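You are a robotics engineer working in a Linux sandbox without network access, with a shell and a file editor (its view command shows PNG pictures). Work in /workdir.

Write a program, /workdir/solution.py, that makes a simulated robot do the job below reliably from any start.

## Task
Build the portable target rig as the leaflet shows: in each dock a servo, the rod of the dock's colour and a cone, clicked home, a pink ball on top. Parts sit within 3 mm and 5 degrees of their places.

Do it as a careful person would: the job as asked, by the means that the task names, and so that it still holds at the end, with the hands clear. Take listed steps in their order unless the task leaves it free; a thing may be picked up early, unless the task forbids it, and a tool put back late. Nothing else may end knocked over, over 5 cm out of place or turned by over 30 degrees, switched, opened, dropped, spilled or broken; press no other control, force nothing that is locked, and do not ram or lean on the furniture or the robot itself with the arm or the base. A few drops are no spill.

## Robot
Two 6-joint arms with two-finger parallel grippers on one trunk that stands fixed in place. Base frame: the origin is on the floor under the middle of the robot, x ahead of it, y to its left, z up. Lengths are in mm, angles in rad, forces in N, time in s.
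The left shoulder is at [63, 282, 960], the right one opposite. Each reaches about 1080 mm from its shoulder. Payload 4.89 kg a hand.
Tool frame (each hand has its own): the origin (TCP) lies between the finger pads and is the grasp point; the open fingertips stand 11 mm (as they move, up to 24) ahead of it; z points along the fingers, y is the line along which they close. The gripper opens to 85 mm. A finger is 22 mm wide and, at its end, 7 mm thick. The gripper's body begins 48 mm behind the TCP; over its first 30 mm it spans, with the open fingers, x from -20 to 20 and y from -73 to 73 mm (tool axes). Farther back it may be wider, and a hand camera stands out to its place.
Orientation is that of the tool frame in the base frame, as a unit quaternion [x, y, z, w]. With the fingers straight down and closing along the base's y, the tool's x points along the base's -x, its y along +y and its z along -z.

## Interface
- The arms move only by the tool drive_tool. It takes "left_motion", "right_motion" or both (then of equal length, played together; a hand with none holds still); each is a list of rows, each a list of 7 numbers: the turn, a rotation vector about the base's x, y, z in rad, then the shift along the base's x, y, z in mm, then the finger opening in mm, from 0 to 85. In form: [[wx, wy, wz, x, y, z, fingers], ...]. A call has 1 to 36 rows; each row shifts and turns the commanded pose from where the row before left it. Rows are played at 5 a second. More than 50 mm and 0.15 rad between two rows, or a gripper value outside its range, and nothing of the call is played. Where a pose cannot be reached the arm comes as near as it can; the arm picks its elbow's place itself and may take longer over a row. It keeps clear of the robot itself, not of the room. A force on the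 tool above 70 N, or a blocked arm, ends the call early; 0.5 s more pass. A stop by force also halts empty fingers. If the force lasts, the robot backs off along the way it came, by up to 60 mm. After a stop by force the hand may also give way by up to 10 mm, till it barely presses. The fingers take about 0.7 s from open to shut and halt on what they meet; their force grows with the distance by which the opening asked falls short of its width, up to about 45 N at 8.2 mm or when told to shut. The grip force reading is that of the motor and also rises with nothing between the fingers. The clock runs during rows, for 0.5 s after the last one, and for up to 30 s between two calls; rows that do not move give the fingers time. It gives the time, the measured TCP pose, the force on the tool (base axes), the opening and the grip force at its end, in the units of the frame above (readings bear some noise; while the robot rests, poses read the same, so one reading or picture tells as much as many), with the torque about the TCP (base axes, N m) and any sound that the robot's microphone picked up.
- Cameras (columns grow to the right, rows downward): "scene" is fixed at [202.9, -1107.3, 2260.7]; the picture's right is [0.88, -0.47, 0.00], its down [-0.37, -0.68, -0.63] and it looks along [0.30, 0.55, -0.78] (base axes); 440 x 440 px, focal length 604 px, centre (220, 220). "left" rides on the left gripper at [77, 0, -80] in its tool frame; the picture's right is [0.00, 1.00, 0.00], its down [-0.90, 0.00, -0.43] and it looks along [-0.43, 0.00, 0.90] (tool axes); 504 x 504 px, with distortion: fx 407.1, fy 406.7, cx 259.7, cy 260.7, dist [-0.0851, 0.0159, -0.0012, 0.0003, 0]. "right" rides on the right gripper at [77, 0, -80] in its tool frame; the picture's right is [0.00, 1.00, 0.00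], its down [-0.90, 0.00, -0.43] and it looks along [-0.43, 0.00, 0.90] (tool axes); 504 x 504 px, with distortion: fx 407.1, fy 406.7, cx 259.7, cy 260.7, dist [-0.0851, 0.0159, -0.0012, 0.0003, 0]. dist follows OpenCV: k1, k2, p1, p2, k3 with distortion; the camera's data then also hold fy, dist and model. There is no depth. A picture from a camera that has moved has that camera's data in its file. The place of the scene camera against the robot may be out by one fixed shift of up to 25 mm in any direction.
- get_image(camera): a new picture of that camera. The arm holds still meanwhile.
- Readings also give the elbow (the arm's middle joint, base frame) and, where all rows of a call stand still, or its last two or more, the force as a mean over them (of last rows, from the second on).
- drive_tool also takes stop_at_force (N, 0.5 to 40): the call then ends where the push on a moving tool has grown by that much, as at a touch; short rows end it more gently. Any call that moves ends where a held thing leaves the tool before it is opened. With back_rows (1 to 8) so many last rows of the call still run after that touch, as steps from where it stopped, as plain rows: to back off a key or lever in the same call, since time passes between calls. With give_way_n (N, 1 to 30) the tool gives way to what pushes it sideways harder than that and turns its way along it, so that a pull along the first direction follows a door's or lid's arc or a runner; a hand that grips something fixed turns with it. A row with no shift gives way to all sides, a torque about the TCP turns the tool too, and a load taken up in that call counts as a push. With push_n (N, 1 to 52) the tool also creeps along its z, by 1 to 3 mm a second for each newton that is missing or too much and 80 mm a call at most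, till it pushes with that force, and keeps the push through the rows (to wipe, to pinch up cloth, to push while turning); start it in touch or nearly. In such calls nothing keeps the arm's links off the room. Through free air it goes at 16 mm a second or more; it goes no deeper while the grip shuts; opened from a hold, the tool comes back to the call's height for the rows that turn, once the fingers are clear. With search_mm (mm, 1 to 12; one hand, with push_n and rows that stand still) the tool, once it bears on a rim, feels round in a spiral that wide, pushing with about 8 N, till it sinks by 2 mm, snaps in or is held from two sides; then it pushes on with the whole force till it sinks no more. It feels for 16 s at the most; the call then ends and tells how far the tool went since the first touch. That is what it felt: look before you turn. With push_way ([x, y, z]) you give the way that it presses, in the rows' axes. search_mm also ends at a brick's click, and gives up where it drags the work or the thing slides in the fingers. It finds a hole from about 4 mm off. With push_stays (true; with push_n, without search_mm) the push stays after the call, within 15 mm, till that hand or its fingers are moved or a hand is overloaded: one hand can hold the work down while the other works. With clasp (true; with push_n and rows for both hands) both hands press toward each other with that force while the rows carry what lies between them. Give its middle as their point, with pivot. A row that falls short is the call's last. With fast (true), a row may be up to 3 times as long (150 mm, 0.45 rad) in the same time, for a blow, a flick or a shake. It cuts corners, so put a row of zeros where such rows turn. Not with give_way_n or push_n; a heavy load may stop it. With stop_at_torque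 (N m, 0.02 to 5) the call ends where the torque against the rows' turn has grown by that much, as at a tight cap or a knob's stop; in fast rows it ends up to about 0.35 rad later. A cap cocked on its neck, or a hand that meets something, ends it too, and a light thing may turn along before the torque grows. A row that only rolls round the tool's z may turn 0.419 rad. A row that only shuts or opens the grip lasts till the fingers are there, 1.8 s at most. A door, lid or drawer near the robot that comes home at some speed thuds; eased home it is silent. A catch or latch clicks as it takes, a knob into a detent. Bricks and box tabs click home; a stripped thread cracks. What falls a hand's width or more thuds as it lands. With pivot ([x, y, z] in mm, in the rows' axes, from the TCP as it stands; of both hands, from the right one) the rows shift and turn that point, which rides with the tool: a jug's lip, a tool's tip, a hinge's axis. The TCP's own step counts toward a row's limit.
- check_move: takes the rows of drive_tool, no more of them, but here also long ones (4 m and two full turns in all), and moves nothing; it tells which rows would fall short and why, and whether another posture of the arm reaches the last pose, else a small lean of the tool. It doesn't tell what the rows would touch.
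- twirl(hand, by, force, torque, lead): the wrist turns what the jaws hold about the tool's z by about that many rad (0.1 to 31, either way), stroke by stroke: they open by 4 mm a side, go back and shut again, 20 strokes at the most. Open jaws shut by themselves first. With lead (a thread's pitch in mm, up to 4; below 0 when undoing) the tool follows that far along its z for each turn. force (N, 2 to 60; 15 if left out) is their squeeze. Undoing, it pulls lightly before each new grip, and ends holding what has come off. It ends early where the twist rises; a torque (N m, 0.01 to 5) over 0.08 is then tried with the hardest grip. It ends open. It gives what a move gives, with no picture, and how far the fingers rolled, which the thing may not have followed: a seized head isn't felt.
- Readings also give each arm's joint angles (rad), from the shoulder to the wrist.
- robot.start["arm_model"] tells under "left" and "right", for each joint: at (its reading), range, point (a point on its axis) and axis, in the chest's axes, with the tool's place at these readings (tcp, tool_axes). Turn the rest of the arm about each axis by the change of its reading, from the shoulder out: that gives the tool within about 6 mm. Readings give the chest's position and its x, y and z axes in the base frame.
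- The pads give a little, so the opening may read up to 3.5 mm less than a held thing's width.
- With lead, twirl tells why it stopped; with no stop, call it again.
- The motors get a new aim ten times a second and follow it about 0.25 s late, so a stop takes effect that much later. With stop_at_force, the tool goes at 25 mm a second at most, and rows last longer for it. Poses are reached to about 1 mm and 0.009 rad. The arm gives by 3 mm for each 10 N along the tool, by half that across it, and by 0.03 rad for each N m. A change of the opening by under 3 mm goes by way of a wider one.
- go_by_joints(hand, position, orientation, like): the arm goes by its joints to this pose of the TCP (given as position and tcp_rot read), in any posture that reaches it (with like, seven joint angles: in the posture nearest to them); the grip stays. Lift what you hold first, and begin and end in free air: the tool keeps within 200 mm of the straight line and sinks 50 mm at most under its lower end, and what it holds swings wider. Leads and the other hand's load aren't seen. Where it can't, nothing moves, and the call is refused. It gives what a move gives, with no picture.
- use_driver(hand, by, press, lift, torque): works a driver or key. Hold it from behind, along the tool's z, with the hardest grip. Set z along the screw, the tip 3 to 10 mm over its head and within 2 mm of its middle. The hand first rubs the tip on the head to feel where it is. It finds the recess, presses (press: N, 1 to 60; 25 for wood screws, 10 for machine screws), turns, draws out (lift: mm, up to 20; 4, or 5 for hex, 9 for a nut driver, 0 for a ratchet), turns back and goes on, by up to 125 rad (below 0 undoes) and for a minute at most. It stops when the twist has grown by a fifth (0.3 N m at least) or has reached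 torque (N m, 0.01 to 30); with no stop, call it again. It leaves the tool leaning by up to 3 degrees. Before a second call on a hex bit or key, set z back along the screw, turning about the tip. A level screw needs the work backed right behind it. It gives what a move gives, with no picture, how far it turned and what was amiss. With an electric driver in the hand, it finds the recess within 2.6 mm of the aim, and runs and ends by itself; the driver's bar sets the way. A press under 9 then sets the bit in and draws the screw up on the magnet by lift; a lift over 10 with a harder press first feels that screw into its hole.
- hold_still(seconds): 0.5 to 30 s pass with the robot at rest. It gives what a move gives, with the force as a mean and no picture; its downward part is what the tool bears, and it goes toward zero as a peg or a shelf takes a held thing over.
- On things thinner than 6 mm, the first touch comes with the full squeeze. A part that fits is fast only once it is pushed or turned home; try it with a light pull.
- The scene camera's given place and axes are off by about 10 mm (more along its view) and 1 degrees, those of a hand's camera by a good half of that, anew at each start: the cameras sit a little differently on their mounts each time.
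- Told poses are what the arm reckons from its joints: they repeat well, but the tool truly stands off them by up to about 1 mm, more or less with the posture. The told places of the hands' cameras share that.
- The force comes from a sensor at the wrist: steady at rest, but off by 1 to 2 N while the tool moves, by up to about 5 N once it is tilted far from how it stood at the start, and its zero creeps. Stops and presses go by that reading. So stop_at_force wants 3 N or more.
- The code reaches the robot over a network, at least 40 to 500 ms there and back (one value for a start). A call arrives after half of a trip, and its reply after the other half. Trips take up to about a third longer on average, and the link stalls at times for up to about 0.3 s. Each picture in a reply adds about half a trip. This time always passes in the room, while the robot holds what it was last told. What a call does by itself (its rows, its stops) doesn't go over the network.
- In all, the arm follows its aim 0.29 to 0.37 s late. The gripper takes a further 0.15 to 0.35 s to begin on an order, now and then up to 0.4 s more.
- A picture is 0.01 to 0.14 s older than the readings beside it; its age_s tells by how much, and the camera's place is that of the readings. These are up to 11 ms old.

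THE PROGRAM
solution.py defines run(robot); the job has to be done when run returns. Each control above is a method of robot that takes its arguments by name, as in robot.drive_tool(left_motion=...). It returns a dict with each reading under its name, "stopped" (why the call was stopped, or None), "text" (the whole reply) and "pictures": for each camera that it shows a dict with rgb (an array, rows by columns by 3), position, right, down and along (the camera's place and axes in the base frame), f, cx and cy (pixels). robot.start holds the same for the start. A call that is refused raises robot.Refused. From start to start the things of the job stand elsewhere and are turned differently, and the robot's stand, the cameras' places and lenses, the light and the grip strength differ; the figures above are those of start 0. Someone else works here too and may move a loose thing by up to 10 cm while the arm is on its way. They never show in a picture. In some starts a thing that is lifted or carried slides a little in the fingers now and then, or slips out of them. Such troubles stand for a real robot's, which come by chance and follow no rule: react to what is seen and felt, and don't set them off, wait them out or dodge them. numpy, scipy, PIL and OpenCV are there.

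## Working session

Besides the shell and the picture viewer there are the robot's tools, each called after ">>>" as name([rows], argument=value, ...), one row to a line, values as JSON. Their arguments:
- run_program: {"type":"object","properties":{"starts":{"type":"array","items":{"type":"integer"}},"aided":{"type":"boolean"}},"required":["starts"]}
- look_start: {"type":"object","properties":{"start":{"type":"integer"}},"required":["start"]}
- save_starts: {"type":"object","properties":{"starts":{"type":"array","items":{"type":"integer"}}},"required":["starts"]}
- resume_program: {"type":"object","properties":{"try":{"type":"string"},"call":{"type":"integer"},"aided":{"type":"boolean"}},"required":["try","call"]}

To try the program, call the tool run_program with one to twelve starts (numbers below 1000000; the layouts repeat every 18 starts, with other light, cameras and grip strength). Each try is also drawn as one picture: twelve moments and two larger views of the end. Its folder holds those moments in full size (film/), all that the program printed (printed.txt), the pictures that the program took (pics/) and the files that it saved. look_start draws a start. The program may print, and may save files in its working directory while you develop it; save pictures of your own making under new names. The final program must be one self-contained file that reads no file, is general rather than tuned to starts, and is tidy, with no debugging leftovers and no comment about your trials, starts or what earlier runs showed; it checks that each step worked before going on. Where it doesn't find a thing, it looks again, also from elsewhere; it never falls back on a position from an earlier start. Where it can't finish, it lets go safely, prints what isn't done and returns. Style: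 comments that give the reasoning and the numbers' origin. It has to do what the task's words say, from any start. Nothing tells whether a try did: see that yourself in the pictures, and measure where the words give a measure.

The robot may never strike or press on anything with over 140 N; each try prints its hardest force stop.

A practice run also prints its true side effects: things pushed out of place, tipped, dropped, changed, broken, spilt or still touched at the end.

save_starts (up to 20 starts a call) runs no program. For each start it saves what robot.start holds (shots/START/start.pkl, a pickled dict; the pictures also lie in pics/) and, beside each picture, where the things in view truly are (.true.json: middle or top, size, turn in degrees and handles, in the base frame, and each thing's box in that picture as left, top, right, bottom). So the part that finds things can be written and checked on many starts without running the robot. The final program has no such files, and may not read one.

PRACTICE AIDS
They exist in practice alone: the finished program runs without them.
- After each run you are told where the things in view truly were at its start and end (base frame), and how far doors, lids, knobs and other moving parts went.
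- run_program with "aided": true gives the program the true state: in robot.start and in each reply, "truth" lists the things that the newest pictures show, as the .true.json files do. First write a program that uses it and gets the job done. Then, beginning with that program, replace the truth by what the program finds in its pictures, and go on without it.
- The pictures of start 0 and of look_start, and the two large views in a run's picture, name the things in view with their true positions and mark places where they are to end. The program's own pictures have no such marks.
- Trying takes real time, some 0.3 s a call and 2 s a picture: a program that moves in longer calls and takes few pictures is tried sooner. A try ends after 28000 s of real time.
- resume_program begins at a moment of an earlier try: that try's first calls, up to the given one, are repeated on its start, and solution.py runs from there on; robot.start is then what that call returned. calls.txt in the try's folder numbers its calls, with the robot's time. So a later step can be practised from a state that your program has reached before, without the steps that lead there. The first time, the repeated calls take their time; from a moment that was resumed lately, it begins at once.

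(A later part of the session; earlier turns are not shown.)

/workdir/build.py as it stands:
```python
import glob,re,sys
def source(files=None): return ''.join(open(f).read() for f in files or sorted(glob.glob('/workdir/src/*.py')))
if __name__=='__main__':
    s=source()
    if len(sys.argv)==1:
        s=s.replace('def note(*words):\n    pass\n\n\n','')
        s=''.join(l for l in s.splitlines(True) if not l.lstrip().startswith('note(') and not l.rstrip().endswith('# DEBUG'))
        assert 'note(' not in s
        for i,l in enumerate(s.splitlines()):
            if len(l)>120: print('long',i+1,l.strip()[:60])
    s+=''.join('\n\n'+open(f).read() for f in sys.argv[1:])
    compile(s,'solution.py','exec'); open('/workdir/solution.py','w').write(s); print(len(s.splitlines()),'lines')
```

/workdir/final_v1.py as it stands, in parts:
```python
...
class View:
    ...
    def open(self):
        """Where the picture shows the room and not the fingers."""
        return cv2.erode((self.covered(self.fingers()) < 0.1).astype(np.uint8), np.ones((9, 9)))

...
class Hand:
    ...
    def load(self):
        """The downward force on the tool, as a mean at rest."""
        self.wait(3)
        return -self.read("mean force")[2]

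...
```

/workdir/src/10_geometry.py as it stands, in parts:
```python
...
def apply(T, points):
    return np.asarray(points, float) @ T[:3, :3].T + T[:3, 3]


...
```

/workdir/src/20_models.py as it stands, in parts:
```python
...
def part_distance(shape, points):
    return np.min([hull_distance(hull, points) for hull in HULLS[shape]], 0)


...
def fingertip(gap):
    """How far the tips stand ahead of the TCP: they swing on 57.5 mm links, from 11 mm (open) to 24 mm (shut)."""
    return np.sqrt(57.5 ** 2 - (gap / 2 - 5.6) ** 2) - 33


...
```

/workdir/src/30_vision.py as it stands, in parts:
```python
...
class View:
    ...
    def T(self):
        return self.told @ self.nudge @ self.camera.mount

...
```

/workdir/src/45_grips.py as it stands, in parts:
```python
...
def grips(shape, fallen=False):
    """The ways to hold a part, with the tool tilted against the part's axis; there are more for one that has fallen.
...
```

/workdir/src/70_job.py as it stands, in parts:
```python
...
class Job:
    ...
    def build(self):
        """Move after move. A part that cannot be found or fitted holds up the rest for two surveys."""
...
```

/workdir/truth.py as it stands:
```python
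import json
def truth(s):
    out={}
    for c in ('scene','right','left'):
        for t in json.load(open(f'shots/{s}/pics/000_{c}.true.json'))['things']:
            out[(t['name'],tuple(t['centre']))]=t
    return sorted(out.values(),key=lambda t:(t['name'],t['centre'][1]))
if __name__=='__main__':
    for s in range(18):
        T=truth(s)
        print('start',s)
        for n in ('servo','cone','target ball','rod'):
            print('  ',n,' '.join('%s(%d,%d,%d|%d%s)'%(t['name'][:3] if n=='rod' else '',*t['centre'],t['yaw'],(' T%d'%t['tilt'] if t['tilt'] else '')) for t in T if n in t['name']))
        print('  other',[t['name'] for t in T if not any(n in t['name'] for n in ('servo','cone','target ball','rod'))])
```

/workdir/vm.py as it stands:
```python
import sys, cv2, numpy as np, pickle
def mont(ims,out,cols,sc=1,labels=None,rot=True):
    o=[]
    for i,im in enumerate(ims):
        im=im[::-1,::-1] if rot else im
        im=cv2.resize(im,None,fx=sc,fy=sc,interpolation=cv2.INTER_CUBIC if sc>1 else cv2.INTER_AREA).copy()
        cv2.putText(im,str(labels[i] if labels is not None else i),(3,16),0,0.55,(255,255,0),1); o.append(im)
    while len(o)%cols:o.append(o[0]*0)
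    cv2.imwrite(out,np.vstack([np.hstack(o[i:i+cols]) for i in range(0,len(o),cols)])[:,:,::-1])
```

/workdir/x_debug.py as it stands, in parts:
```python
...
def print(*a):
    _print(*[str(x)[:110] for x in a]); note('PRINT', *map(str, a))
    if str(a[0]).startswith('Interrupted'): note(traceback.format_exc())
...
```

>>> run_program(starts=[60,61,62,63,64,65])

```text
start 60: the program ran to its end; ended at 1541 s after 651 calls; force stops 0; side effects: none; picture: runs/028_start60/film.png
truly, at the start (base frame, mm): target ball middle [1019.0, -110.0, 769.0], turned 170.0 degrees; target ball middle [642.0, -334.0, 769.0], turned 150.0 degrees; target ball middle [800.0, -541.0, 769.0], turned -156.0 degrees; target ball middle [665.0, -91.0, 769.0], turned 66.0 degrees; target ball middle [635.0, -470.0, 769.0], turned -37.0 degrees; target servo middle [782.0, 513.0, 782.0], turned 62.0 degrees; red grip rod middle [872.0, 269.0, 787.0], turned -87.0 degrees; ball cone middle [851.0, -45.0, 779.0], turned 71.0 degrees; target servo middle [663.0, 261.0, 782.0], turned 69.0 degrees; blue grip rod middle [937.0, 377.0, 827.0], turned -87.0 degrees; ball cone middle [642.0, -194.0, 769.0], turned -39.0 degrees; target servo middle [686.0, 97.0, 782.0], turned -174.0 degrees; yellow grip rod middle [869.0, 339.0, 797.0], turned -87.0 degrees; ball cone middle [898.0, -318.0, 779.0], turned 82.0 degrees; target servo middle [1022.0, 243.0, 782.0], turned 160.0 degrees; green grip rod middle [944.0, 237.0, 817.0], turned -87.0 degrees
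truly, at the end (base frame, mm): target ball middle [790.0, -170.0, 1008.0], turned 73.0 degrees; target ball middle [870.0, -95.0, 1028.0], turned 165.0 degrees; target ball middle [870.0, 55.0, 1048.0], turned -105.0 degrees; target ball middle [790.0, 130.0, 968.0], turned 81.0 degrees; target ball middle [790.0, -20.0, 988.0], turned -8.0 degrees; target servo middle [790.0, -20.0, 795.0], turned 90.0 degrees; red grip rod middle [790.0, 130.0, 862.0], turned -104.0 degrees; ball cone middle [790.0, 130.0, 919.0], turned 72.0 degrees; target servo middle [790.0, -170.0, 795.0], turned 90.0 degrees; blue grip rod middle [870.0, 55.0, 902.0], turned -114.0 degrees; ball cone middle [870.0, 55.0, 999.0], turned -25.0 degrees; target servo middle [870.0, 55.0, 795.0], turned 90.0 degrees; yellow grip rod middle [790.0, -20.0, 872.0], turned -104.0 degrees; ball cone middle [870.0, -95.0, 979.0], turned 57.0 degrees; target servo middle [790.0, 130.0, 795.0], turned 90.0 degrees; green grip rod middle [870.0, -95.0, 892.0], turned -120.0 degrees
the cone has slipped from the fingers; looking again
the cone has slipped from the fingers; looking again
the fingers did not get the cone; looking again
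the fingers did not get the cone; looking again
the fingers did not get the cone; looking again
the fingers did not get the cone; looking again
the ball is not where it was; looking again
the fingers did not get the cone; looking again
the fingers did not get the cone; looking again
the fingers did not get the cone; looking again
the cone has slipped from the fingers; looking again
The rig is built.

start 61: the program ran to its end; ended at 830 s after 389 calls; force stops 0; side effects: none; picture: runs/028_start61/film.png
truly, at the start (base frame, mm): target ball middle [771.0, -284.0, 775.0], turned -150.0 degrees; target ball middle [970.0, -225.0, 769.0], turned -142.0 degrees; target ball middle [942.0, -584.0, 769.0], turned 117.0 degrees; target ball middle [686.0, -124.0, 769.0], turned 147.0 degrees; target ball middle [678.0, -218.0, 769.0], turned 169.0 degrees; target servo middle [652.0, 281.0, 782.0], turned 112.0 degrees; red grip rod middle [785.0, 221.0, 787.0], turned -84.0 degrees; ball cone middle [1000.0, 98.0, 769.0], turned 164.0 degrees; target servo middle [1070.0, 346.0, 782.0], turned -43.0 degrees; blue grip rod middle [844.0, 332.0, 827.0], turned -84.0 degrees; ball cone middle [1002.0, -57.0, 769.0], turned 27.0 degrees; target servo middle [858.0, 415.0, 782.0], turned 153.0 degrees; yellow grip rod middle [778.0, 291.0, 797.0], turned -84.0 degrees; ball cone middle [1073.0, -243.0, 769.0], turned 61.0 degrees; target servo middle [668.0, 127.0, 782.0], turned -157.0 degrees; green grip rod middle [858.0, 193.0, 817.0], turned -84.0 degrees
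truly, at the end (base frame, mm): target ball middle [870.0, -145.0, 1028.0], turned -104.0 degrees; target ball middle [790.0, -220.0, 1008.0], turned 156.0 degrees; target ball middle [790.0, -70.0, 988.0], turned 147.0 degrees; target ball middle [870.0, 5.0, 1048.0], turned 162.0 degrees; target ball middle [790.0, 80.0, 968.0], turned -176.0 degrees; target servo middle [790.0, -220.0, 795.0], turned 90.0 degrees; red grip rod middle [790.0, 80.0, 862.0], turned -85.0 degrees; ball cone middle [870.0, -145.0, 979.0], turned 165.0 degrees; target servo middle [790.0, 80.0, 795.0], turned -90.0 degrees; blue grip rod middle [870.0, 5.0, 902.0], turned -107.0 degrees; ball cone middle [790.0, 80.0, 919.0], turned 27.0 degrees; target servo middle [870.0, 5.0, 795.0], turned 90.0 degrees; yellow grip rod middle [790.0, -70.0, 872.0], turned -116.0 degrees; ball cone middle [790.0, -220.0, 959.0], turned 45.0 degrees; target servo middle [790.0, -70.0, 795.0], turned -90.0 degrees; green grip rod middle [870.0, -145.0, 892.0], turned -114.0 degrees
The rig is built.

start 62: the program ran to its end; ended at 825 s after 375 calls; force stops 0; side effects: none; picture: runs/028_start62/film.png
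truly, at the start (base frame, mm): target ball middle [1010.0, 44.0, 769.0], turned -16.0 degrees; target ball middle [1070.0, -191.0, 769.0], turned 137.0 degrees; target ball middle [850.0, -449.0, 769.0], turned -45.0 degrees; target ball middle [650.0, -82.0, 769.0], turned -124.0 degrees; target ball middle [707.0, -314.0, 775.0], turned -90.0 degrees; target servo middle [716.0, 459.0, 782.0], turned -177.0 degrees; red grip rod middle [849.0, 380.0, 787.0], turned -91.0 degrees; ball cone middle [992.0, 127.0, 769.0], turned 159.0 degrees; target servo middle [760.0, 354.0, 782.0], turned 47.0 degrees; blue grip rod middle [920.0, 484.0, 827.0], turned -91.0 degrees; ball cone middle [1048.0, -76.0, 769.0], turned -92.0 degrees; target servo middle [1034.0, 365.0, 782.0], turned -112.0 degrees; yellow grip rod middle [850.0, 450.0, 797.0], turned -91.0 degrees; ball cone middle [968.0, -438.0, 769.0], turned -143.0 degrees; target servo middle [672.0, 176.0, 782.0], turned -128.0 degrees; green grip rod middle [918.0, 344.0, 817.0], turned -91.0 degrees
truly, at the end (base frame, mm): target ball middle [870.0, 155.0, 1048.0], turned 18.0 degrees; target ball middle [790.0, -70.0, 1008.0], turned 131.0 degrees; target ball middle [790.0, 80.0, 988.0], turned 0.0 degrees; target ball middle [790.0, 230.0, 968.0], turned -94.0 degrees; target ball middle [870.0, 5.0, 1028.0], turned -75.0 degrees; target servo middle [870.0, 155.0, 795.0], turned 90.0 degrees; red grip rod middle [790.0, 230.0, 862.0], turned -105.0 degrees; ball cone middle [790.0, -70.0, 959.0], turned -172.0 degrees; target servo middle [790.0, 80.0, 795.0], turned 90.0 degrees; blue grip rod middle [870.0, 155.0, 902.0], turned -124.0 degrees; ball cone middle [870.0, 5.0, 979.0], turned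 -92.0 degrees; target servo middle [790.0, 230.0, 795.0], turned -90.0 degrees; yellow grip rod middle [790.0, 80.0, 872.0], turned -125.0 degrees; ball cone middle [870.0, 155.0, 999.0], turned -97.0 degrees; target servo middle [870.0, 5.0, 795.0], turned -90.0 degrees; green grip rod middle [870.0, 5.0, 892.0], turned -104.0 degrees
The rig is built.

start 63: the program ran to its end; ended at 806 s after 393 calls; force stops 0; side effects: none; picture: runs/028_start63/film.png
truly, at the start (base frame, mm): target ball middle [652.0, -193.0, 769.0], turned -152.0 degrees; target ball middle [949.0, -125.0, 769.0], turned 66.0 degrees; target ball middle [790.0, -564.0, 769.0], turned 18.0 degrees; target ball middle [698.0, -324.0, 775.0], turned -84.0 degrees; target ball middle [669.0, -82.0, 769.0], turned 63.0 degrees; target servo middle [912.0, 264.0, 782.0], turned -50.0 degrees; red grip rod middle [757.0, 319.0, 787.0], turned -99.0 degrees; ball cone middle [756.0, -34.0, 779.0], turned -116.0 degrees; target servo middle [953.0, 444.0, 782.0], turned 69.0 degrees; blue grip rod middle [842.0, 412.0, 827.0], turned -99.0 degrees; ball cone middle [685.0, -410.0, 781.0], turned 44.0 degrees; target servo middle [649.0, 117.0, 782.0], turned 107.0 degrees; yellow grip rod middle [768.0, 388.0, 797.0], turned -99.0 degrees; ball cone middle [982.0, -479.0, 756.0], turned -168.0 degrees; target servo middle [668.0, 482.0, 782.0], turned 144.0 degrees; green grip rod middle [821.0, 274.0, 817.0], turned -99.0 degrees
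truly, at the end (base frame, mm): target ball middle [870.0, 55.0, 1048.0], turned -150.0 degrees; target ball middle [870.0, -95.0, 1028.0], turned 67.0 degrees; target ball middle [790.0, -20.0, 988.0], turned 48.0 degrees; target ball middle [790.0, -170.0, 1008.0], turned -69.0 degrees; target ball middle [790.0, 130.0, 968.0], turned 75.0 degrees; target servo middle [870.0, 55.0, 795.0], turned -90.0 degrees; red grip rod middle [790.0, 130.0, 862.0], turned -115.0 degrees; ball cone middle [870.0, -95.0, 979.0], turned -115.0 degrees; target servo middle [790.0, -20.0, 795.0], turned 90.0 degrees; blue grip rod middle [870.0, 55.0, 902.0], turned -125.0 degrees; ball cone middle [790.0, -20.0, 939.0], turned 76.0 degrees; target servo middle [790.0, -170.0, 795.0], turned 90.0 degrees; yellow grip rod middle [790.0, -20.0, 872.0], turned -117.0 degrees; ball cone middle [790.0, -170.0, 959.0], turned -39.0 degrees; target servo middle [870.0, -95.0, 795.0], turned 90.0 degrees; green grip rod middle [870.0, -95.0, 892.0], turned -131.0 degrees
The rig is built.

start 64: the program ran to its end; ended at 830 s after 359 calls; force stops 0; side effects: none; picture: runs/028_start64/film.png
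truly, at the start (base frame, mm): target ball middle [845.0, -622.0, 769.0], turned 104.0 degrees; target ball middle [951.0, -243.0, 769.0], turned 23.0 degrees; target ball middle [783.0, -508.0, 775.0], turned -90.0 degrees; target ball middle [785.0, -284.0, 775.0], turned -10.0 degrees; target ball middle [629.0, -534.0, 769.0], turned -134.0 degrees; target servo middle [742.0, 264.0, 782.0], turned 30.0 degrees; red grip rod middle [902.0, 231.0, 787.0], turned -91.0 degrees; ball cone middle [664.0, -210.0, 769.0], turned -150.0 degrees; target servo middle [802.0, 411.0, 782.0], turned 21.0 degrees; blue grip rod middle [975.0, 334.0, 827.0], turned -91.0 degrees; ball cone middle [914.0, -447.0, 779.0], turned 142.0 degrees; target servo middle [671.0, 134.0, 782.0], turned 148.0 degrees; yellow grip rod middle [904.0, 301.0, 797.0], turned -91.0 degrees; ball cone middle [723.0, -583.0, 769.0], turned 82.0 degrees; target servo middle [675.0, 344.0, 782.0], turned -73.0 degrees; green grip rod middle [972.0, 194.0, 817.0], turned -91.0 degrees
truly, at the end (base frame, mm): target ball middle [790.0, -70.0, 988.0], turned 149.0 degrees; target ball middle [870.0, -145.0, 1028.0], turned 7.0 degrees; target ball middle [790.0, -220.0, 1008.0], turned -75.0 degrees; target ball middle [790.0, 80.0, 968.0], turned -115.0 degrees; target ball middle [870.0, 5.0, 1048.0], turned -89.0 degrees; target servo middle [870.0, 5.0, 795.0], turned 90.0 degrees; red grip rod middle [790.0, 80.0, 862.0], turned -108.0 degrees; ball cone middle [870.0, -145.0, 979.0], turned -135.0 degrees; target servo middle [790.0, 80.0, 795.0], turned -90.0 degrees; blue grip rod middle [870.0, 5.0, 902.0], turned -106.0 degrees; ball cone middle [790.0, 80.0, 919.0], turned -174.0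 degrees; target servo middle [870.0, -145.0, 795.0], turned 90.0 degrees; yellow grip rod middle [790.0, -70.0, 872.0], turned -116.0 degrees; ball cone middle [870.0, 5.0, 999.0], turned 128.0 degrees; target servo middle [790.0, -70.0, 795.0], turned -90.0 degrees; green grip rod middle [870.0, -145.0, 892.0], turned -121.0 degrees
The rig is built.

start 65: the program ran to its end; ended at 838 s after 386 calls; force stops 0; side effects: none; picture: runs/028_start65/film.png
truly, at the start (base frame, mm): target ball middle [783.0, -282.0, 775.0], turned -90.0 degrees; target ball middle [783.0, -370.0, 775.0], turned -90.0 degrees; target ball middle [958.0, -175.0, 769.0], turned -64.0 degrees; target ball middle [697.0, -558.0, 769.0], turned -168.0 degrees; target ball middle [651.0, -380.0, 769.0], turned -9.0 degrees; target servo middle [660.0, 203.0, 782.0], turned 33.0 degrees; red grip rod middle [882.0, 274.0, 787.0], turned -60.0 degrees; ball cone middle [966.0, -460.0, 779.0], turned 3.0 degrees; target servo middle [697.0, 409.0, 782.0], turned 22.0 degrees; blue grip rod middle [890.0, 400.0, 827.0], turned -60.0 degrees; ball cone middle [695.0, -127.0, 769.0], turned 63.0 degrees; target servo middle [743.0, 305.0, 782.0], turned -5.0 degrees; yellow grip rod middle [847.0, 335.0, 797.0], turned -60.0 degrees; target servo middle [972.0, 141.0, 782.0], turned -68.0 degrees; green grip rod middle [960.0, 279.0, 817.0], turned -60.0 degrees; ball cone middle [1073.0, -317.0, 769.0], turned -17.0 degrees
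truly, at the end (base frame, mm): target ball middle [870.0, -95.0, 1028.0], turned -89.0 degrees; target ball middle [790.0, -170.0, 1008.0], turned -75.0 degrees; target ball middle [790.0, -20.0, 988.0], turned -94.0 degrees; target ball middle [790.0, 130.0, 968.0], turned -108.0 degrees; target ball middle [870.0, 55.0, 1048.0], turned 2.0 degrees; target servo middle [870.0, -95.0, 795.0], turned 90.0 degrees; red grip rod middle [790.0, 130.0, 862.0], turned -74.0 degrees; ball cone middle [790.0, -20.0, 939.0], turned 43.0 degrees; target servo middle [870.0, 55.0, 795.0], turned -90.0 degrees; blue grip rod middle [870.0, 55.0, 902.0], turned -86.0 degrees; ball cone middle [790.0, 130.0, 919.0], turned 77.0 degrees; target servo middle [790.0, -20.0, 795.0], turned -90.0 degrees; yellow grip rod middle [790.0, -20.0, 872.0], turned -72.0 degrees; ball cone middle [790.0, -170.0, 959.0], turned -178.0 degrees; target servo middle [790.0, -170.0, 795.0], turned -90.0 degrees; green grip rod middle [870.0, -95.0, 892.0], turned -90.0 degrees
the cone has slipped from the fingers; looking again
The rig is built.
```

View /workdir/runs/028_start60/film.png

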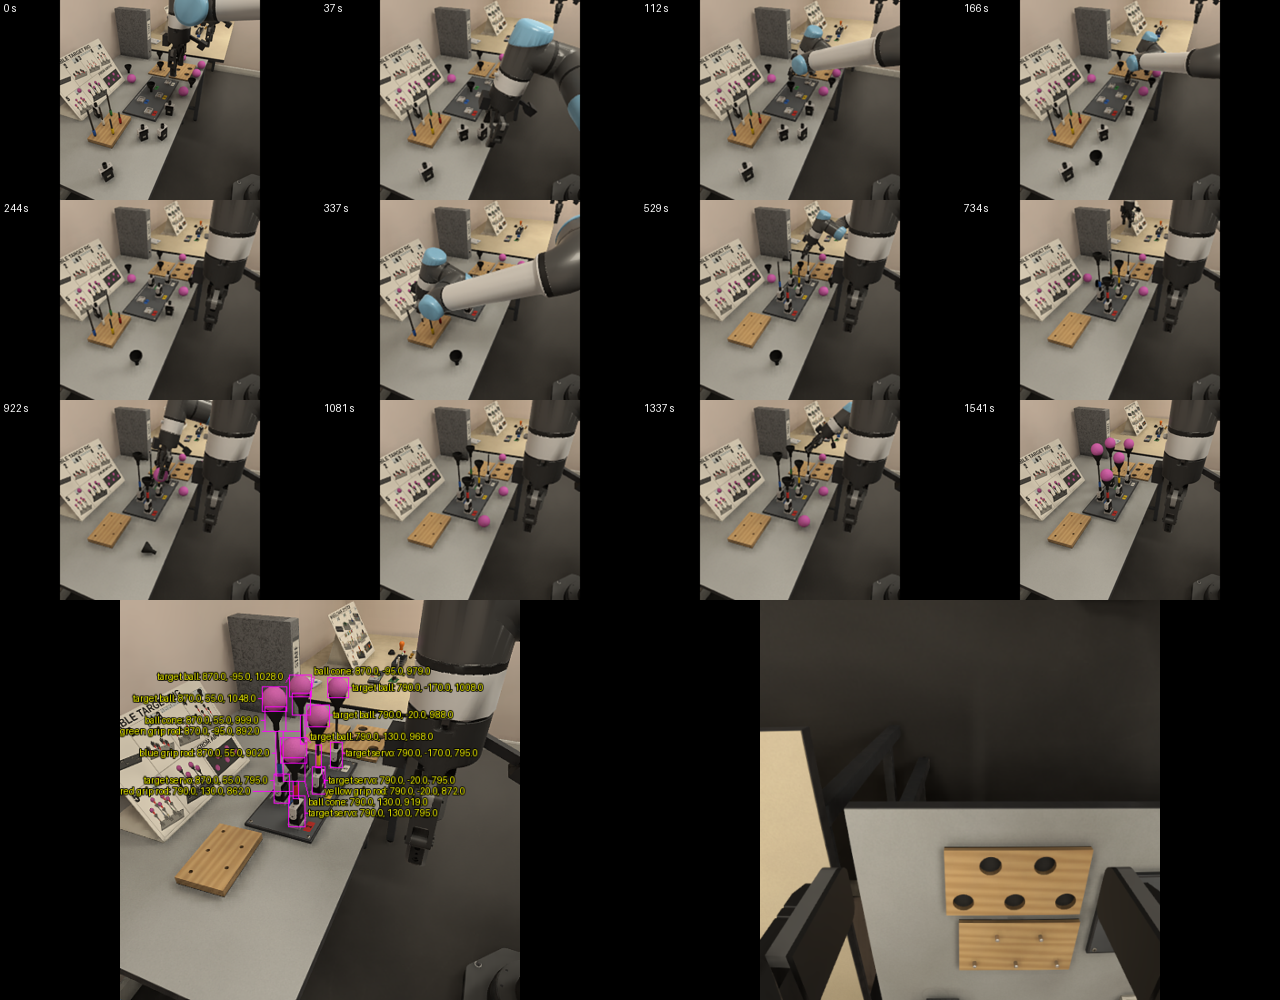

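```bash
cd /workdir; python3 - <<'E'
import json,glob
import numpy as np
prev=None
for f in sorted(glob.glob('/workdir/runs/028_start60/pics/*.json')):
    d=json.load(open(f))
    if 'scene' in f: continue
    p=np.array(d['position']);r=np.array(d['right']);dn=np.array(d['down']);a=np.array(d['along'])
    x=-0.9025*dn-0.4307*a; z=-0.4307*dn+0.9025*a
    t=p-76.7*x+79.7*z
    if t[2]<875 and int(f.split('/')[-1].split('_')[0])>230: print(f.split('/')[-1][:-5], t.round(0), (t+70*z).round(0), z.round(2), r.round(2))
E
```

```text
242_left [868. 266. 868.] [896. 267. 804.] [ 0.41  0.01 -0.91] [-0.03  1.    0.  ]
255_right [ 949. -502.  863.] [ 976. -509.  799.] [ 0.39 -0.1  -0.91] [ 0.24  0.97 -0.  ]
261_right [ 975. -510.  836.] [1003. -517.  772.] [ 0.39 -0.1  -0.91] [ 0.24  0.97 -0.  ]
276_right [ 866. -318.  873.] [ 895. -319.  809.] [ 0.41 -0.   -0.91] [ 0.  1. -0.]
281_right [ 895. -319.  844.] [ 924. -319.  780.] [ 0.41 -0.   -0.91] [0.01 1.   0.  ]
300_left [677. 415. 863.] [705. 422. 799.] [ 0.39  0.1  -0.91] [-0.26  0.97 -0.  ]
305_left [706. 423. 835.] [733. 430. 771.] [ 0.39  0.11 -0.91] [-0.26  0.96 -0.  ]
314_left [ 615. -179.  863.] [ 639. -193.  799.] [ 0.35 -0.2  -0.91] [0.5  0.87 0.  ]
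319_left [ 640. -193.  834.] [ 665. -208.  771.] [ 0.35 -0.21 -0.91] [ 0.5   0.87 -0.  ]
332_right [1046. -233.  844.] [1095. -218.  797.] [ 0.71  0.22 -0.67] [-0.3   0.95  0.  ]
337_right [1096. -220.  834.] [1145. -204.  787.] [ 0.71  0.22 -0.67] [-0.3   0.95  0.  ]
347_right [1007. -444.  839.] [1030. -441.  773.] [ 0.33  0.04 -0.94] [-0.13  0.99 -0.  ]
363_right [1009. -418.  838.] [1034. -430.  773.] [ 0.36 -0.16 -0.92] [-0.22  0.94 -0.25]
379_right [1019. -417.  836.] [1042. -433.  772.] [ 0.34 -0.24 -0.91] [ 0.02  0.97 -0.25]
395_right [1022. -416.  837.] [1045. -432.  773.] [ 0.33 -0.22 -0.92] [ 0.03 -0.97  0.24]
411_right [ 980. -147.  825.] [1016. -115.  774.] [ 0.51  0.46 -0.73] [-0.44  0.87  0.24]
421_right [ 945. -125.  832.] [958. -87. 775.] [ 0.18  0.55 -0.82] [-0.75  0.61  0.25]
426_right [959. -87. 811.] [972. -47. 755.] [ 0.19  0.56 -0.8 ] [-0.76  0.61  0.25]
429_right [700. 348. 810.] [738. 366. 754.] [ 0.54  0.26 -0.8 ] [-0.09  0.96  0.25]
433_right [661. 331. 832.] [699. 348. 776.] [ 0.54  0.24 -0.8 ] [-0.08  0.97  0.24]
436_right [1010. -152.  819.] [1047. -115.  772.] [ 0.52  0.53 -0.67] [-0.71  0.71  0.  ]
441_right [1045. -115.  813.] [1082.  -78.  766.] [ 0.52  0.53 -0.67] [-0.71  0.71  0.  ]
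445_right [682. 183. 817.] [695. 190. 749.] [ 0.19  0.11 -0.98] [-0.5   0.87 -0.  ]
449_right [674. 178. 847.] [686. 185. 779.] [ 0.17  0.1  -0.98] [-0.5   0.87  0.  ]
454_left [759. 355. 828.] [715. 354. 774.] [-0.62 -0.02 -0.78] [-0.02  1.   -0.01]
459_left [713. 354. 812.] [669. 353. 757.] [-0.62 -0.02 -0.78] [-0.02  1.   -0.  ]
532_right [1027. -410.  839.] [1053. -416.  774.] [ 0.38 -0.08 -0.92] [-0.43  0.87 -0.25]
548_right [1029. -412.  836.] [1057. -416.  772.] [ 0.4  -0.05 -0.91] [-0.45  0.86 -0.24]
563_right [1032. -408.  838.] [1059. -409.  774.] [ 0.39 -0.01 -0.92] [-0.57  0.79 -0.25]
579_right [1053. -395.  831.] [1092. -379.  776.] [ 0.56  0.23 -0.8 ] [ 0.64 -0.73  0.25]
584_right [1095. -378.  812.] [1134. -362.  756.] [ 0.56  0.23 -0.8 ] [ 0.64 -0.73  0.24]
586_right [ 667. -584.  812.] [ 629. -584.  754.] [-0.55  0.   -0.83] [0. 1. 0.]
590_right [ 706. -584.  834.] [ 667. -584.  777.] [-0.57 -0.   -0.82] [ 0.  1. -0.]
593_right [ 618. -594.  836.] [ 654. -590.  776.] [ 0.52  0.05 -0.85] [ 0.06 -1.   -0.02]
598_right [ 655. -592.  813.] [ 691. -588.  753.] [ 0.52  0.05 -0.85] [ 0.06 -1.   -0.02]
613_right [ 612. -575.  840.] [ 644. -578.  777.] [ 0.45 -0.04 -0.89] [-0.08 -1.    0.  ]
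618_right [ 644. -578.  811.] [ 676. -581.  749.] [ 0.45 -0.04 -0.89] [-0.09 -1.    0.  ]
630_left [651. -84. 845.] [663. -91. 776.] [ 0.18 -0.1  -0.98] [0.5  0.87 0.  ]
635_left [662. -91. 816.] [676. -99. 748.] [ 0.19 -0.11 -0.98] [0.5  0.87 0.  ]
646_right [ 786. -534.  845.] [ 799. -542.  777.] [ 0.18 -0.11 -0.98] [ 0.5   0.86 -0.  ]
651_right [ 798. -542.  816.] [ 811. -549.  748.] [ 0.18 -0.1  -0.98] [0.49 0.87 0.  ]
660_right [ 620. -467.  844.] [ 635. -470.  776.] [ 0.21 -0.05 -0.98] [0.26 0.97 0.01]
665_right [ 633. -471.  815.] [ 647. -474.  747.] [ 0.2  -0.05 -0.98] [ 0.26  0.97 -0.  ]
673_right [ 626. -335.  844.] [ 640. -335.  775.] [ 0.2  -0.   -0.98] [-0.  1. -0.]
678_right [ 641. -335.  816.] [ 655. -335.  747.] [ 0.21  0.   -0.98] [0. 1. 0.]
687_right [656. 169. 840.] [681. 183. 776.] [ 0.35  0.2  -0.92] [-0.5   0.86  0.  ]
692_right [681. 182. 815.] [705. 197. 751.] [ 0.35  0.21 -0.91] [-0.5   0.86 -0.  ]
```

```bash
cd /workdir && python3 - <<'E'
from PIL import Image
im=Image.new('RGB',(1600,800))
for k,n in enumerate(['347','363','379','395','532','548','563','579']):
    im.paste(Image.open(f'runs/028_start60/pics/{n}_right.png').resize((400,400)),(400*(k%4),400*(k//4)))
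im.save('/tmp/a.png')
E
```

```text
(no output)
```

View /tmp/a.png

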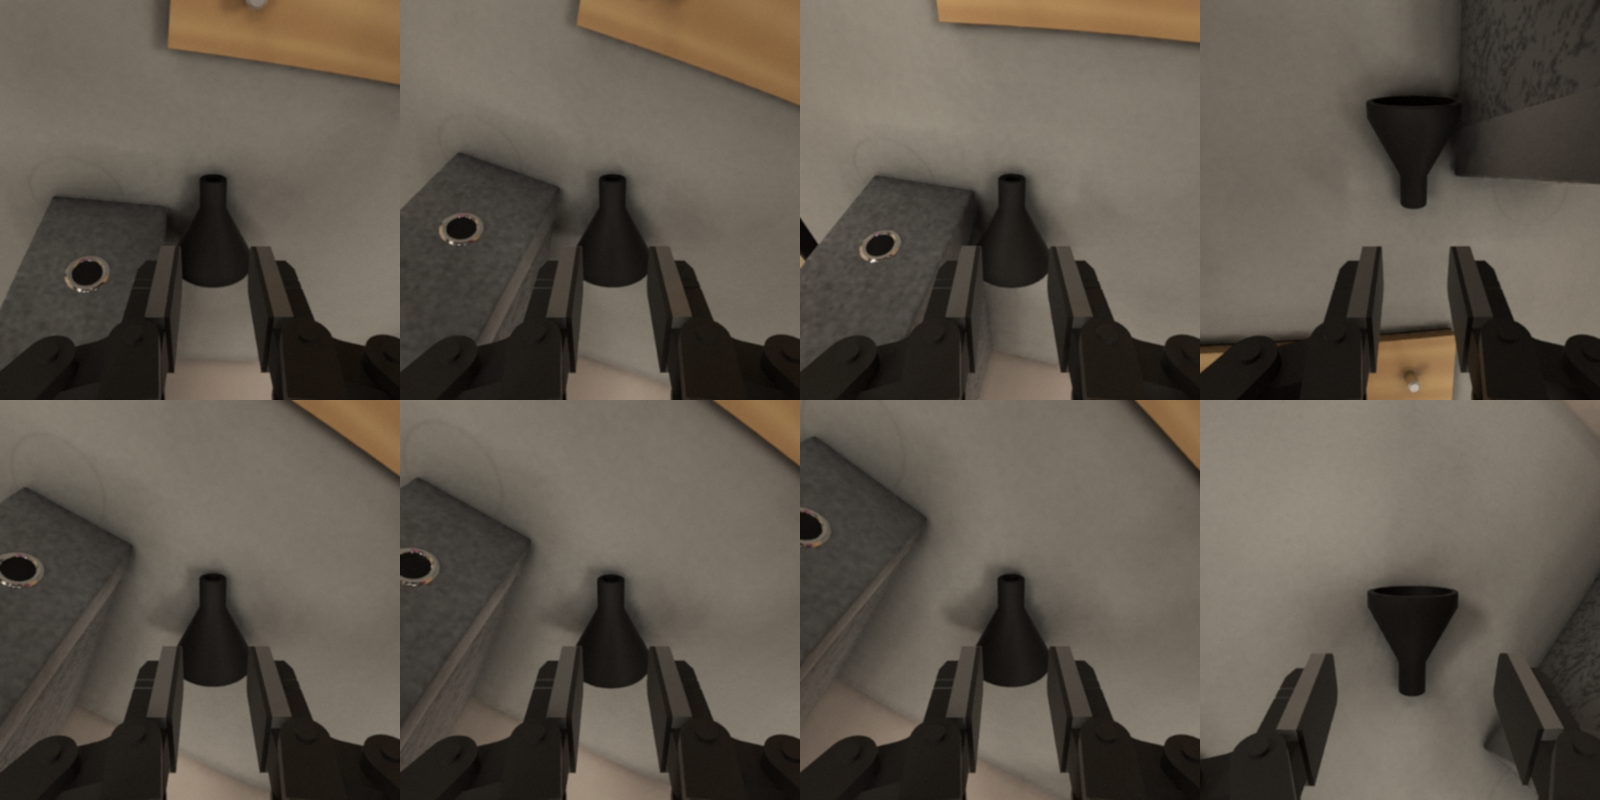

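```bash
cd /workdir && cat dev.py | head -20; cat > t.py <<'E'
import build,collections
exec(build.source())
for shape in ['servo','cone','red','blue']:
    for fallen in (False,True):
        rows=collections.defaultdict(list)
        for g in grips(shape,fallen):
            w=g.width; tip=fingertip(w)
            pad=np.array([(x,s*w/2,tip-z) for x in np.linspace(-11,11,12) for z in np.linspace(0,38,20) for s in (-1,1)])
            d=part_distance(shape,apply(g.T,pad))
            z=g.T[:3,2]; tilt=np.degrees(np.arccos(-z[2]))
            h=(g.T[:3,3]+z*tip)[2]
            rows[(w,)].append((round(tilt),round(h),round(d.min(),1),int((d<0.45).sum())))
        for k,v in rows.items():
            bad=sorted(set(x for x in v if x[2]<-0.5 or x[3]==0))
            print(shape,fallen,k,len(v),'bad',len(bad),bad[:24])
E
python3 t.py
```

```text
import os; os.environ['OMP_NUM_THREADS']=os.environ['OPENBLAS_NUM_THREADS']='1'
import glob,pickle,time,sys,json
for _f in sorted(glob.glob('/workdir/src/*.py')): exec(compile(open(_f).read(),_f,'exec'))
from vm import mont
np.set_printoptions(precision=2,suppress=True,linewidth=170)
def draw(view,bodies,others=(),k=2,crop=None,gamma=0.65):
    im=cv2.resize((255*(view.rgb/255.)**gamma).astype(np.uint8),None,fx=k,fy=k,interpolation=cv2.INTER_CUBIC)
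    for b in bodies:
        l=outline(view,b,[o for o in list(others)+list(bodies) if o.T is not b.T]+view.fingers())
        if not len(l.points): continue
        uv=view.project(apply(b.T,l.points))
        off,st=find_edges(view,uv,l.normals,l.contrast,3)
        for p,o,s in zip(uv,off,st):
            q=np.round((p+.5)*k-.5).astype(int); im[max(q[1],0):q[1]+1+(k>1.5),max(q[0],0):q[0]+1+(k>1.5)]=(0,255,0) if abs(o)<1.3 and s>.1 else (255,0,0)
    if crop is not None:
        c,w=crop; c=np.round(view.project(c)*k).astype(int); im=cv2.copyMakeBorder(im,w,w,w,w,cv2.BORDER_CONSTANT); c=np.clip(c,0,int(504*k)-1); im=im[c[1]:c[1]+2*w,c[0]:c[0]+2*w]
    return im
from truth import truth
def load(s,cal=True):
    f=glob.glob(f'/workdir/runs/00[678]_start{s}/views.pkl')[0]
servo False (26.8,) 13 bad 0 []
servo False (47.8,) 13 bad 0 []
servo False (15.5,) 79 bad 0 []
servo True (26.8,) 45 bad 0 []
servo True (47.8,) 45 bad 0 []
servo True (34.7,) 8 bad 0 []
servo True (15.5,) 10 bad 0 []
cone False (48.8,) 13 bad 0 []
cone True (48.8,) 31 bad 0 []
cone True (15.5,) 30 bad 8 [(60, 5, np.float64(-2.0), 90), (60, 8, np.float64(-1.9), 70), (75, 7, np.float64(-1.1), 78), (75, 8, np.float64(-1.1), 56), (90, 8, np.float64(-0.9), 42), (90, 8, np.float64(-0.8), 84), (105, 9, np.float64(-1.1), 72), (120, 10, np.float64(-1.3), 66)]
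red False (13,) 13 bad 0 []
red False (8,) 26 bad 11 [(12, 56, np.float64(-1.3), 78), (15, 56, np.float64(-1.4), 78), (24, 57, np.float64(-2.2), 86), (30, 58, np.float64(-2.4), 86), (32, 58, np.float64(-2.4), 88), (40, 59, np.float64(-2.4), 80), (40, 63, np.float64(-0.8), 66), (48, 60, np.float64(-2.5), 74), (48, 64, np.float64(-0.7), 64), (56, 61, np.float64(-2.1), 68), (64, 63, np.float64(-1.9), 56)]
red True (13,) 16 bad 0 []
red True (8,) 48 bad 0 []
blue False (13,) 5 bad 0 []
blue False (8,) 24 bad 0 []
blue True (13,) 16 bad 0 []
blue True (8,) 80 bad 0 []
```

```bash
cd /workdir && cat > takes.py <<'E'
import json,glob,sys
import numpy as np
# list low pictures (takes) of a plain run, flag those followed by a look-round
L=[]
for f in sorted(glob.glob(f'/workdir/runs/{sys.argv[1]}/pics/*.json')):
    if 'scene' in f: continue
    d=json.load(open(f)); p=np.array(d['position']);r=np.array(d['right']);dn=np.array(d['down']);a=np.array(d['along'])
    x=-0.9025*dn-0.4307*a; z=-0.4307*dn+0.9025*a; t=p-76.7*x+79.7*z
    L.append((f.split('/')[-1][:-5],t,z,r))
for i,(n,t,z,r) in enumerate(L[:-4]):
    k=[int(m[0].split('_')[0]) for m in L[i:i+5]]
    if int(n.split('_')[0])>60 and k[1]-k[0]>3 and max(np.diff(k[1:]))<=3: print(L[i-1][0],n,t.round(0),(t+70*z).round(0),z.round(2),r.round(2))
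E
python3 takes.py 023_start57; echo; python3 takes.py 023_start55; echo; python3 takes.py 023_start59; echo;  python3 takes.py 028_start65
```

```text
292_right 294_right [ 908. -253.  874.] [ 937. -252.  810.] [ 0.41  0.   -0.91] [-0.02  1.   -0.  ]
425_right 429_right [ 789.  -71. 1087.] [ 789.  -71. 1017.] [-0.  0. -1.] [-0.26  0.97  0.  ]

285_left 290_left [ 839.   61. 1091.] [ 867.   54. 1026.] [ 0.39 -0.1  -0.92] [0.25 0.97 0.  ]
387_left 392_right [ 597. -410.  846.] [ 612. -414.  777.] [ 0.2  -0.05 -0.98] [0.26 0.96 0.  ]

313_right 318_right [ 700. -327.  826.] [ 660. -313.  770.] [-0.57  0.21 -0.79] [0.04 0.97 0.23]
434_right 439_right [ 790.  -70. 1088.] [ 790.  -70. 1018.] [ 0.  0. -1.] [-0.26  0.97  0.  ]

306_right 308_right [ 755. -132. 1033.] [ 782. -123.  969.] [ 0.39  0.12 -0.91] [-0.28  0.96  0.01]
417_right 421_right [ 791. -170. 1086.] [ 791. -170. 1016.] [ 0. -0. -1.] [-0.26  0.97 -0.  ]
```

```bash
cd /workdir && ls runs/023_start57/pics | grep png | awk -F_ '$1>=290 && $1<=325' | tr '\n' ' '; echo; ls runs/023_start55/pics | grep png | awk -F_ '$1>=385 && $1<=425' | tr '\n' ' '; sed -n 253,275p runs/023_start57/calls.txt | tr '\n' ';'
```

```text
292_right.png 294_right.png 302_right.png 304_right.png 306_right.png 309_left.png 313_right.png 319_right.png 321_right.png 325_right.png 
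387_left.png 392_right.png 405_right.png 407_right.png 409_right.png 411_right.png 413_right.png 416_right.png 422_right.png 424_right.png 253 602.4 s get_image;254 606.8 s drive_tool;255 609.0 s drive_tool;256 611.2 s drive_tool;257 613.4 s drive_tool;258 616.2 s drive_tool;259 618.0 s drive_tool;260 618.3 s get_image;261 621.7 s drive_tool;262 622.0 s get_image;263 625.0 s drive_tool;264 625.4 s get_image;265 629.2 s drive_tool;266 634.0 s drive_tool;267 634.3 s get_image;268 644.0 s drive_tool;269 645.7 s drive_tool;270 649.1 s drive_tool;271 649.5 s get_image;272 653.9 s drive_tool;273 656.3 s drive_tool;274 657.5 s drive_tool;275 660.3 s drive_tool;
```

```bash
cd /workdir && python3 - <<'E'
from PIL import Image
im=Image.new('RGB',(1600,800))
for k,n in enumerate(['023_start57/pics/294_right','023_start57/pics/302_right','023_start57/pics/304_right','023_start57/pics/313_right','023_start55/pics/392_right','023_start55/pics/405_right','023_start55/pics/416_right','023_start55/pics/422_right']):
    im.paste(Image.open(f'runs/{n}.png').resize((400,400)),(400*(k%4),400*(k//4)))
im.save('/tmp/a.png')
E
```

```text
(no output)
```

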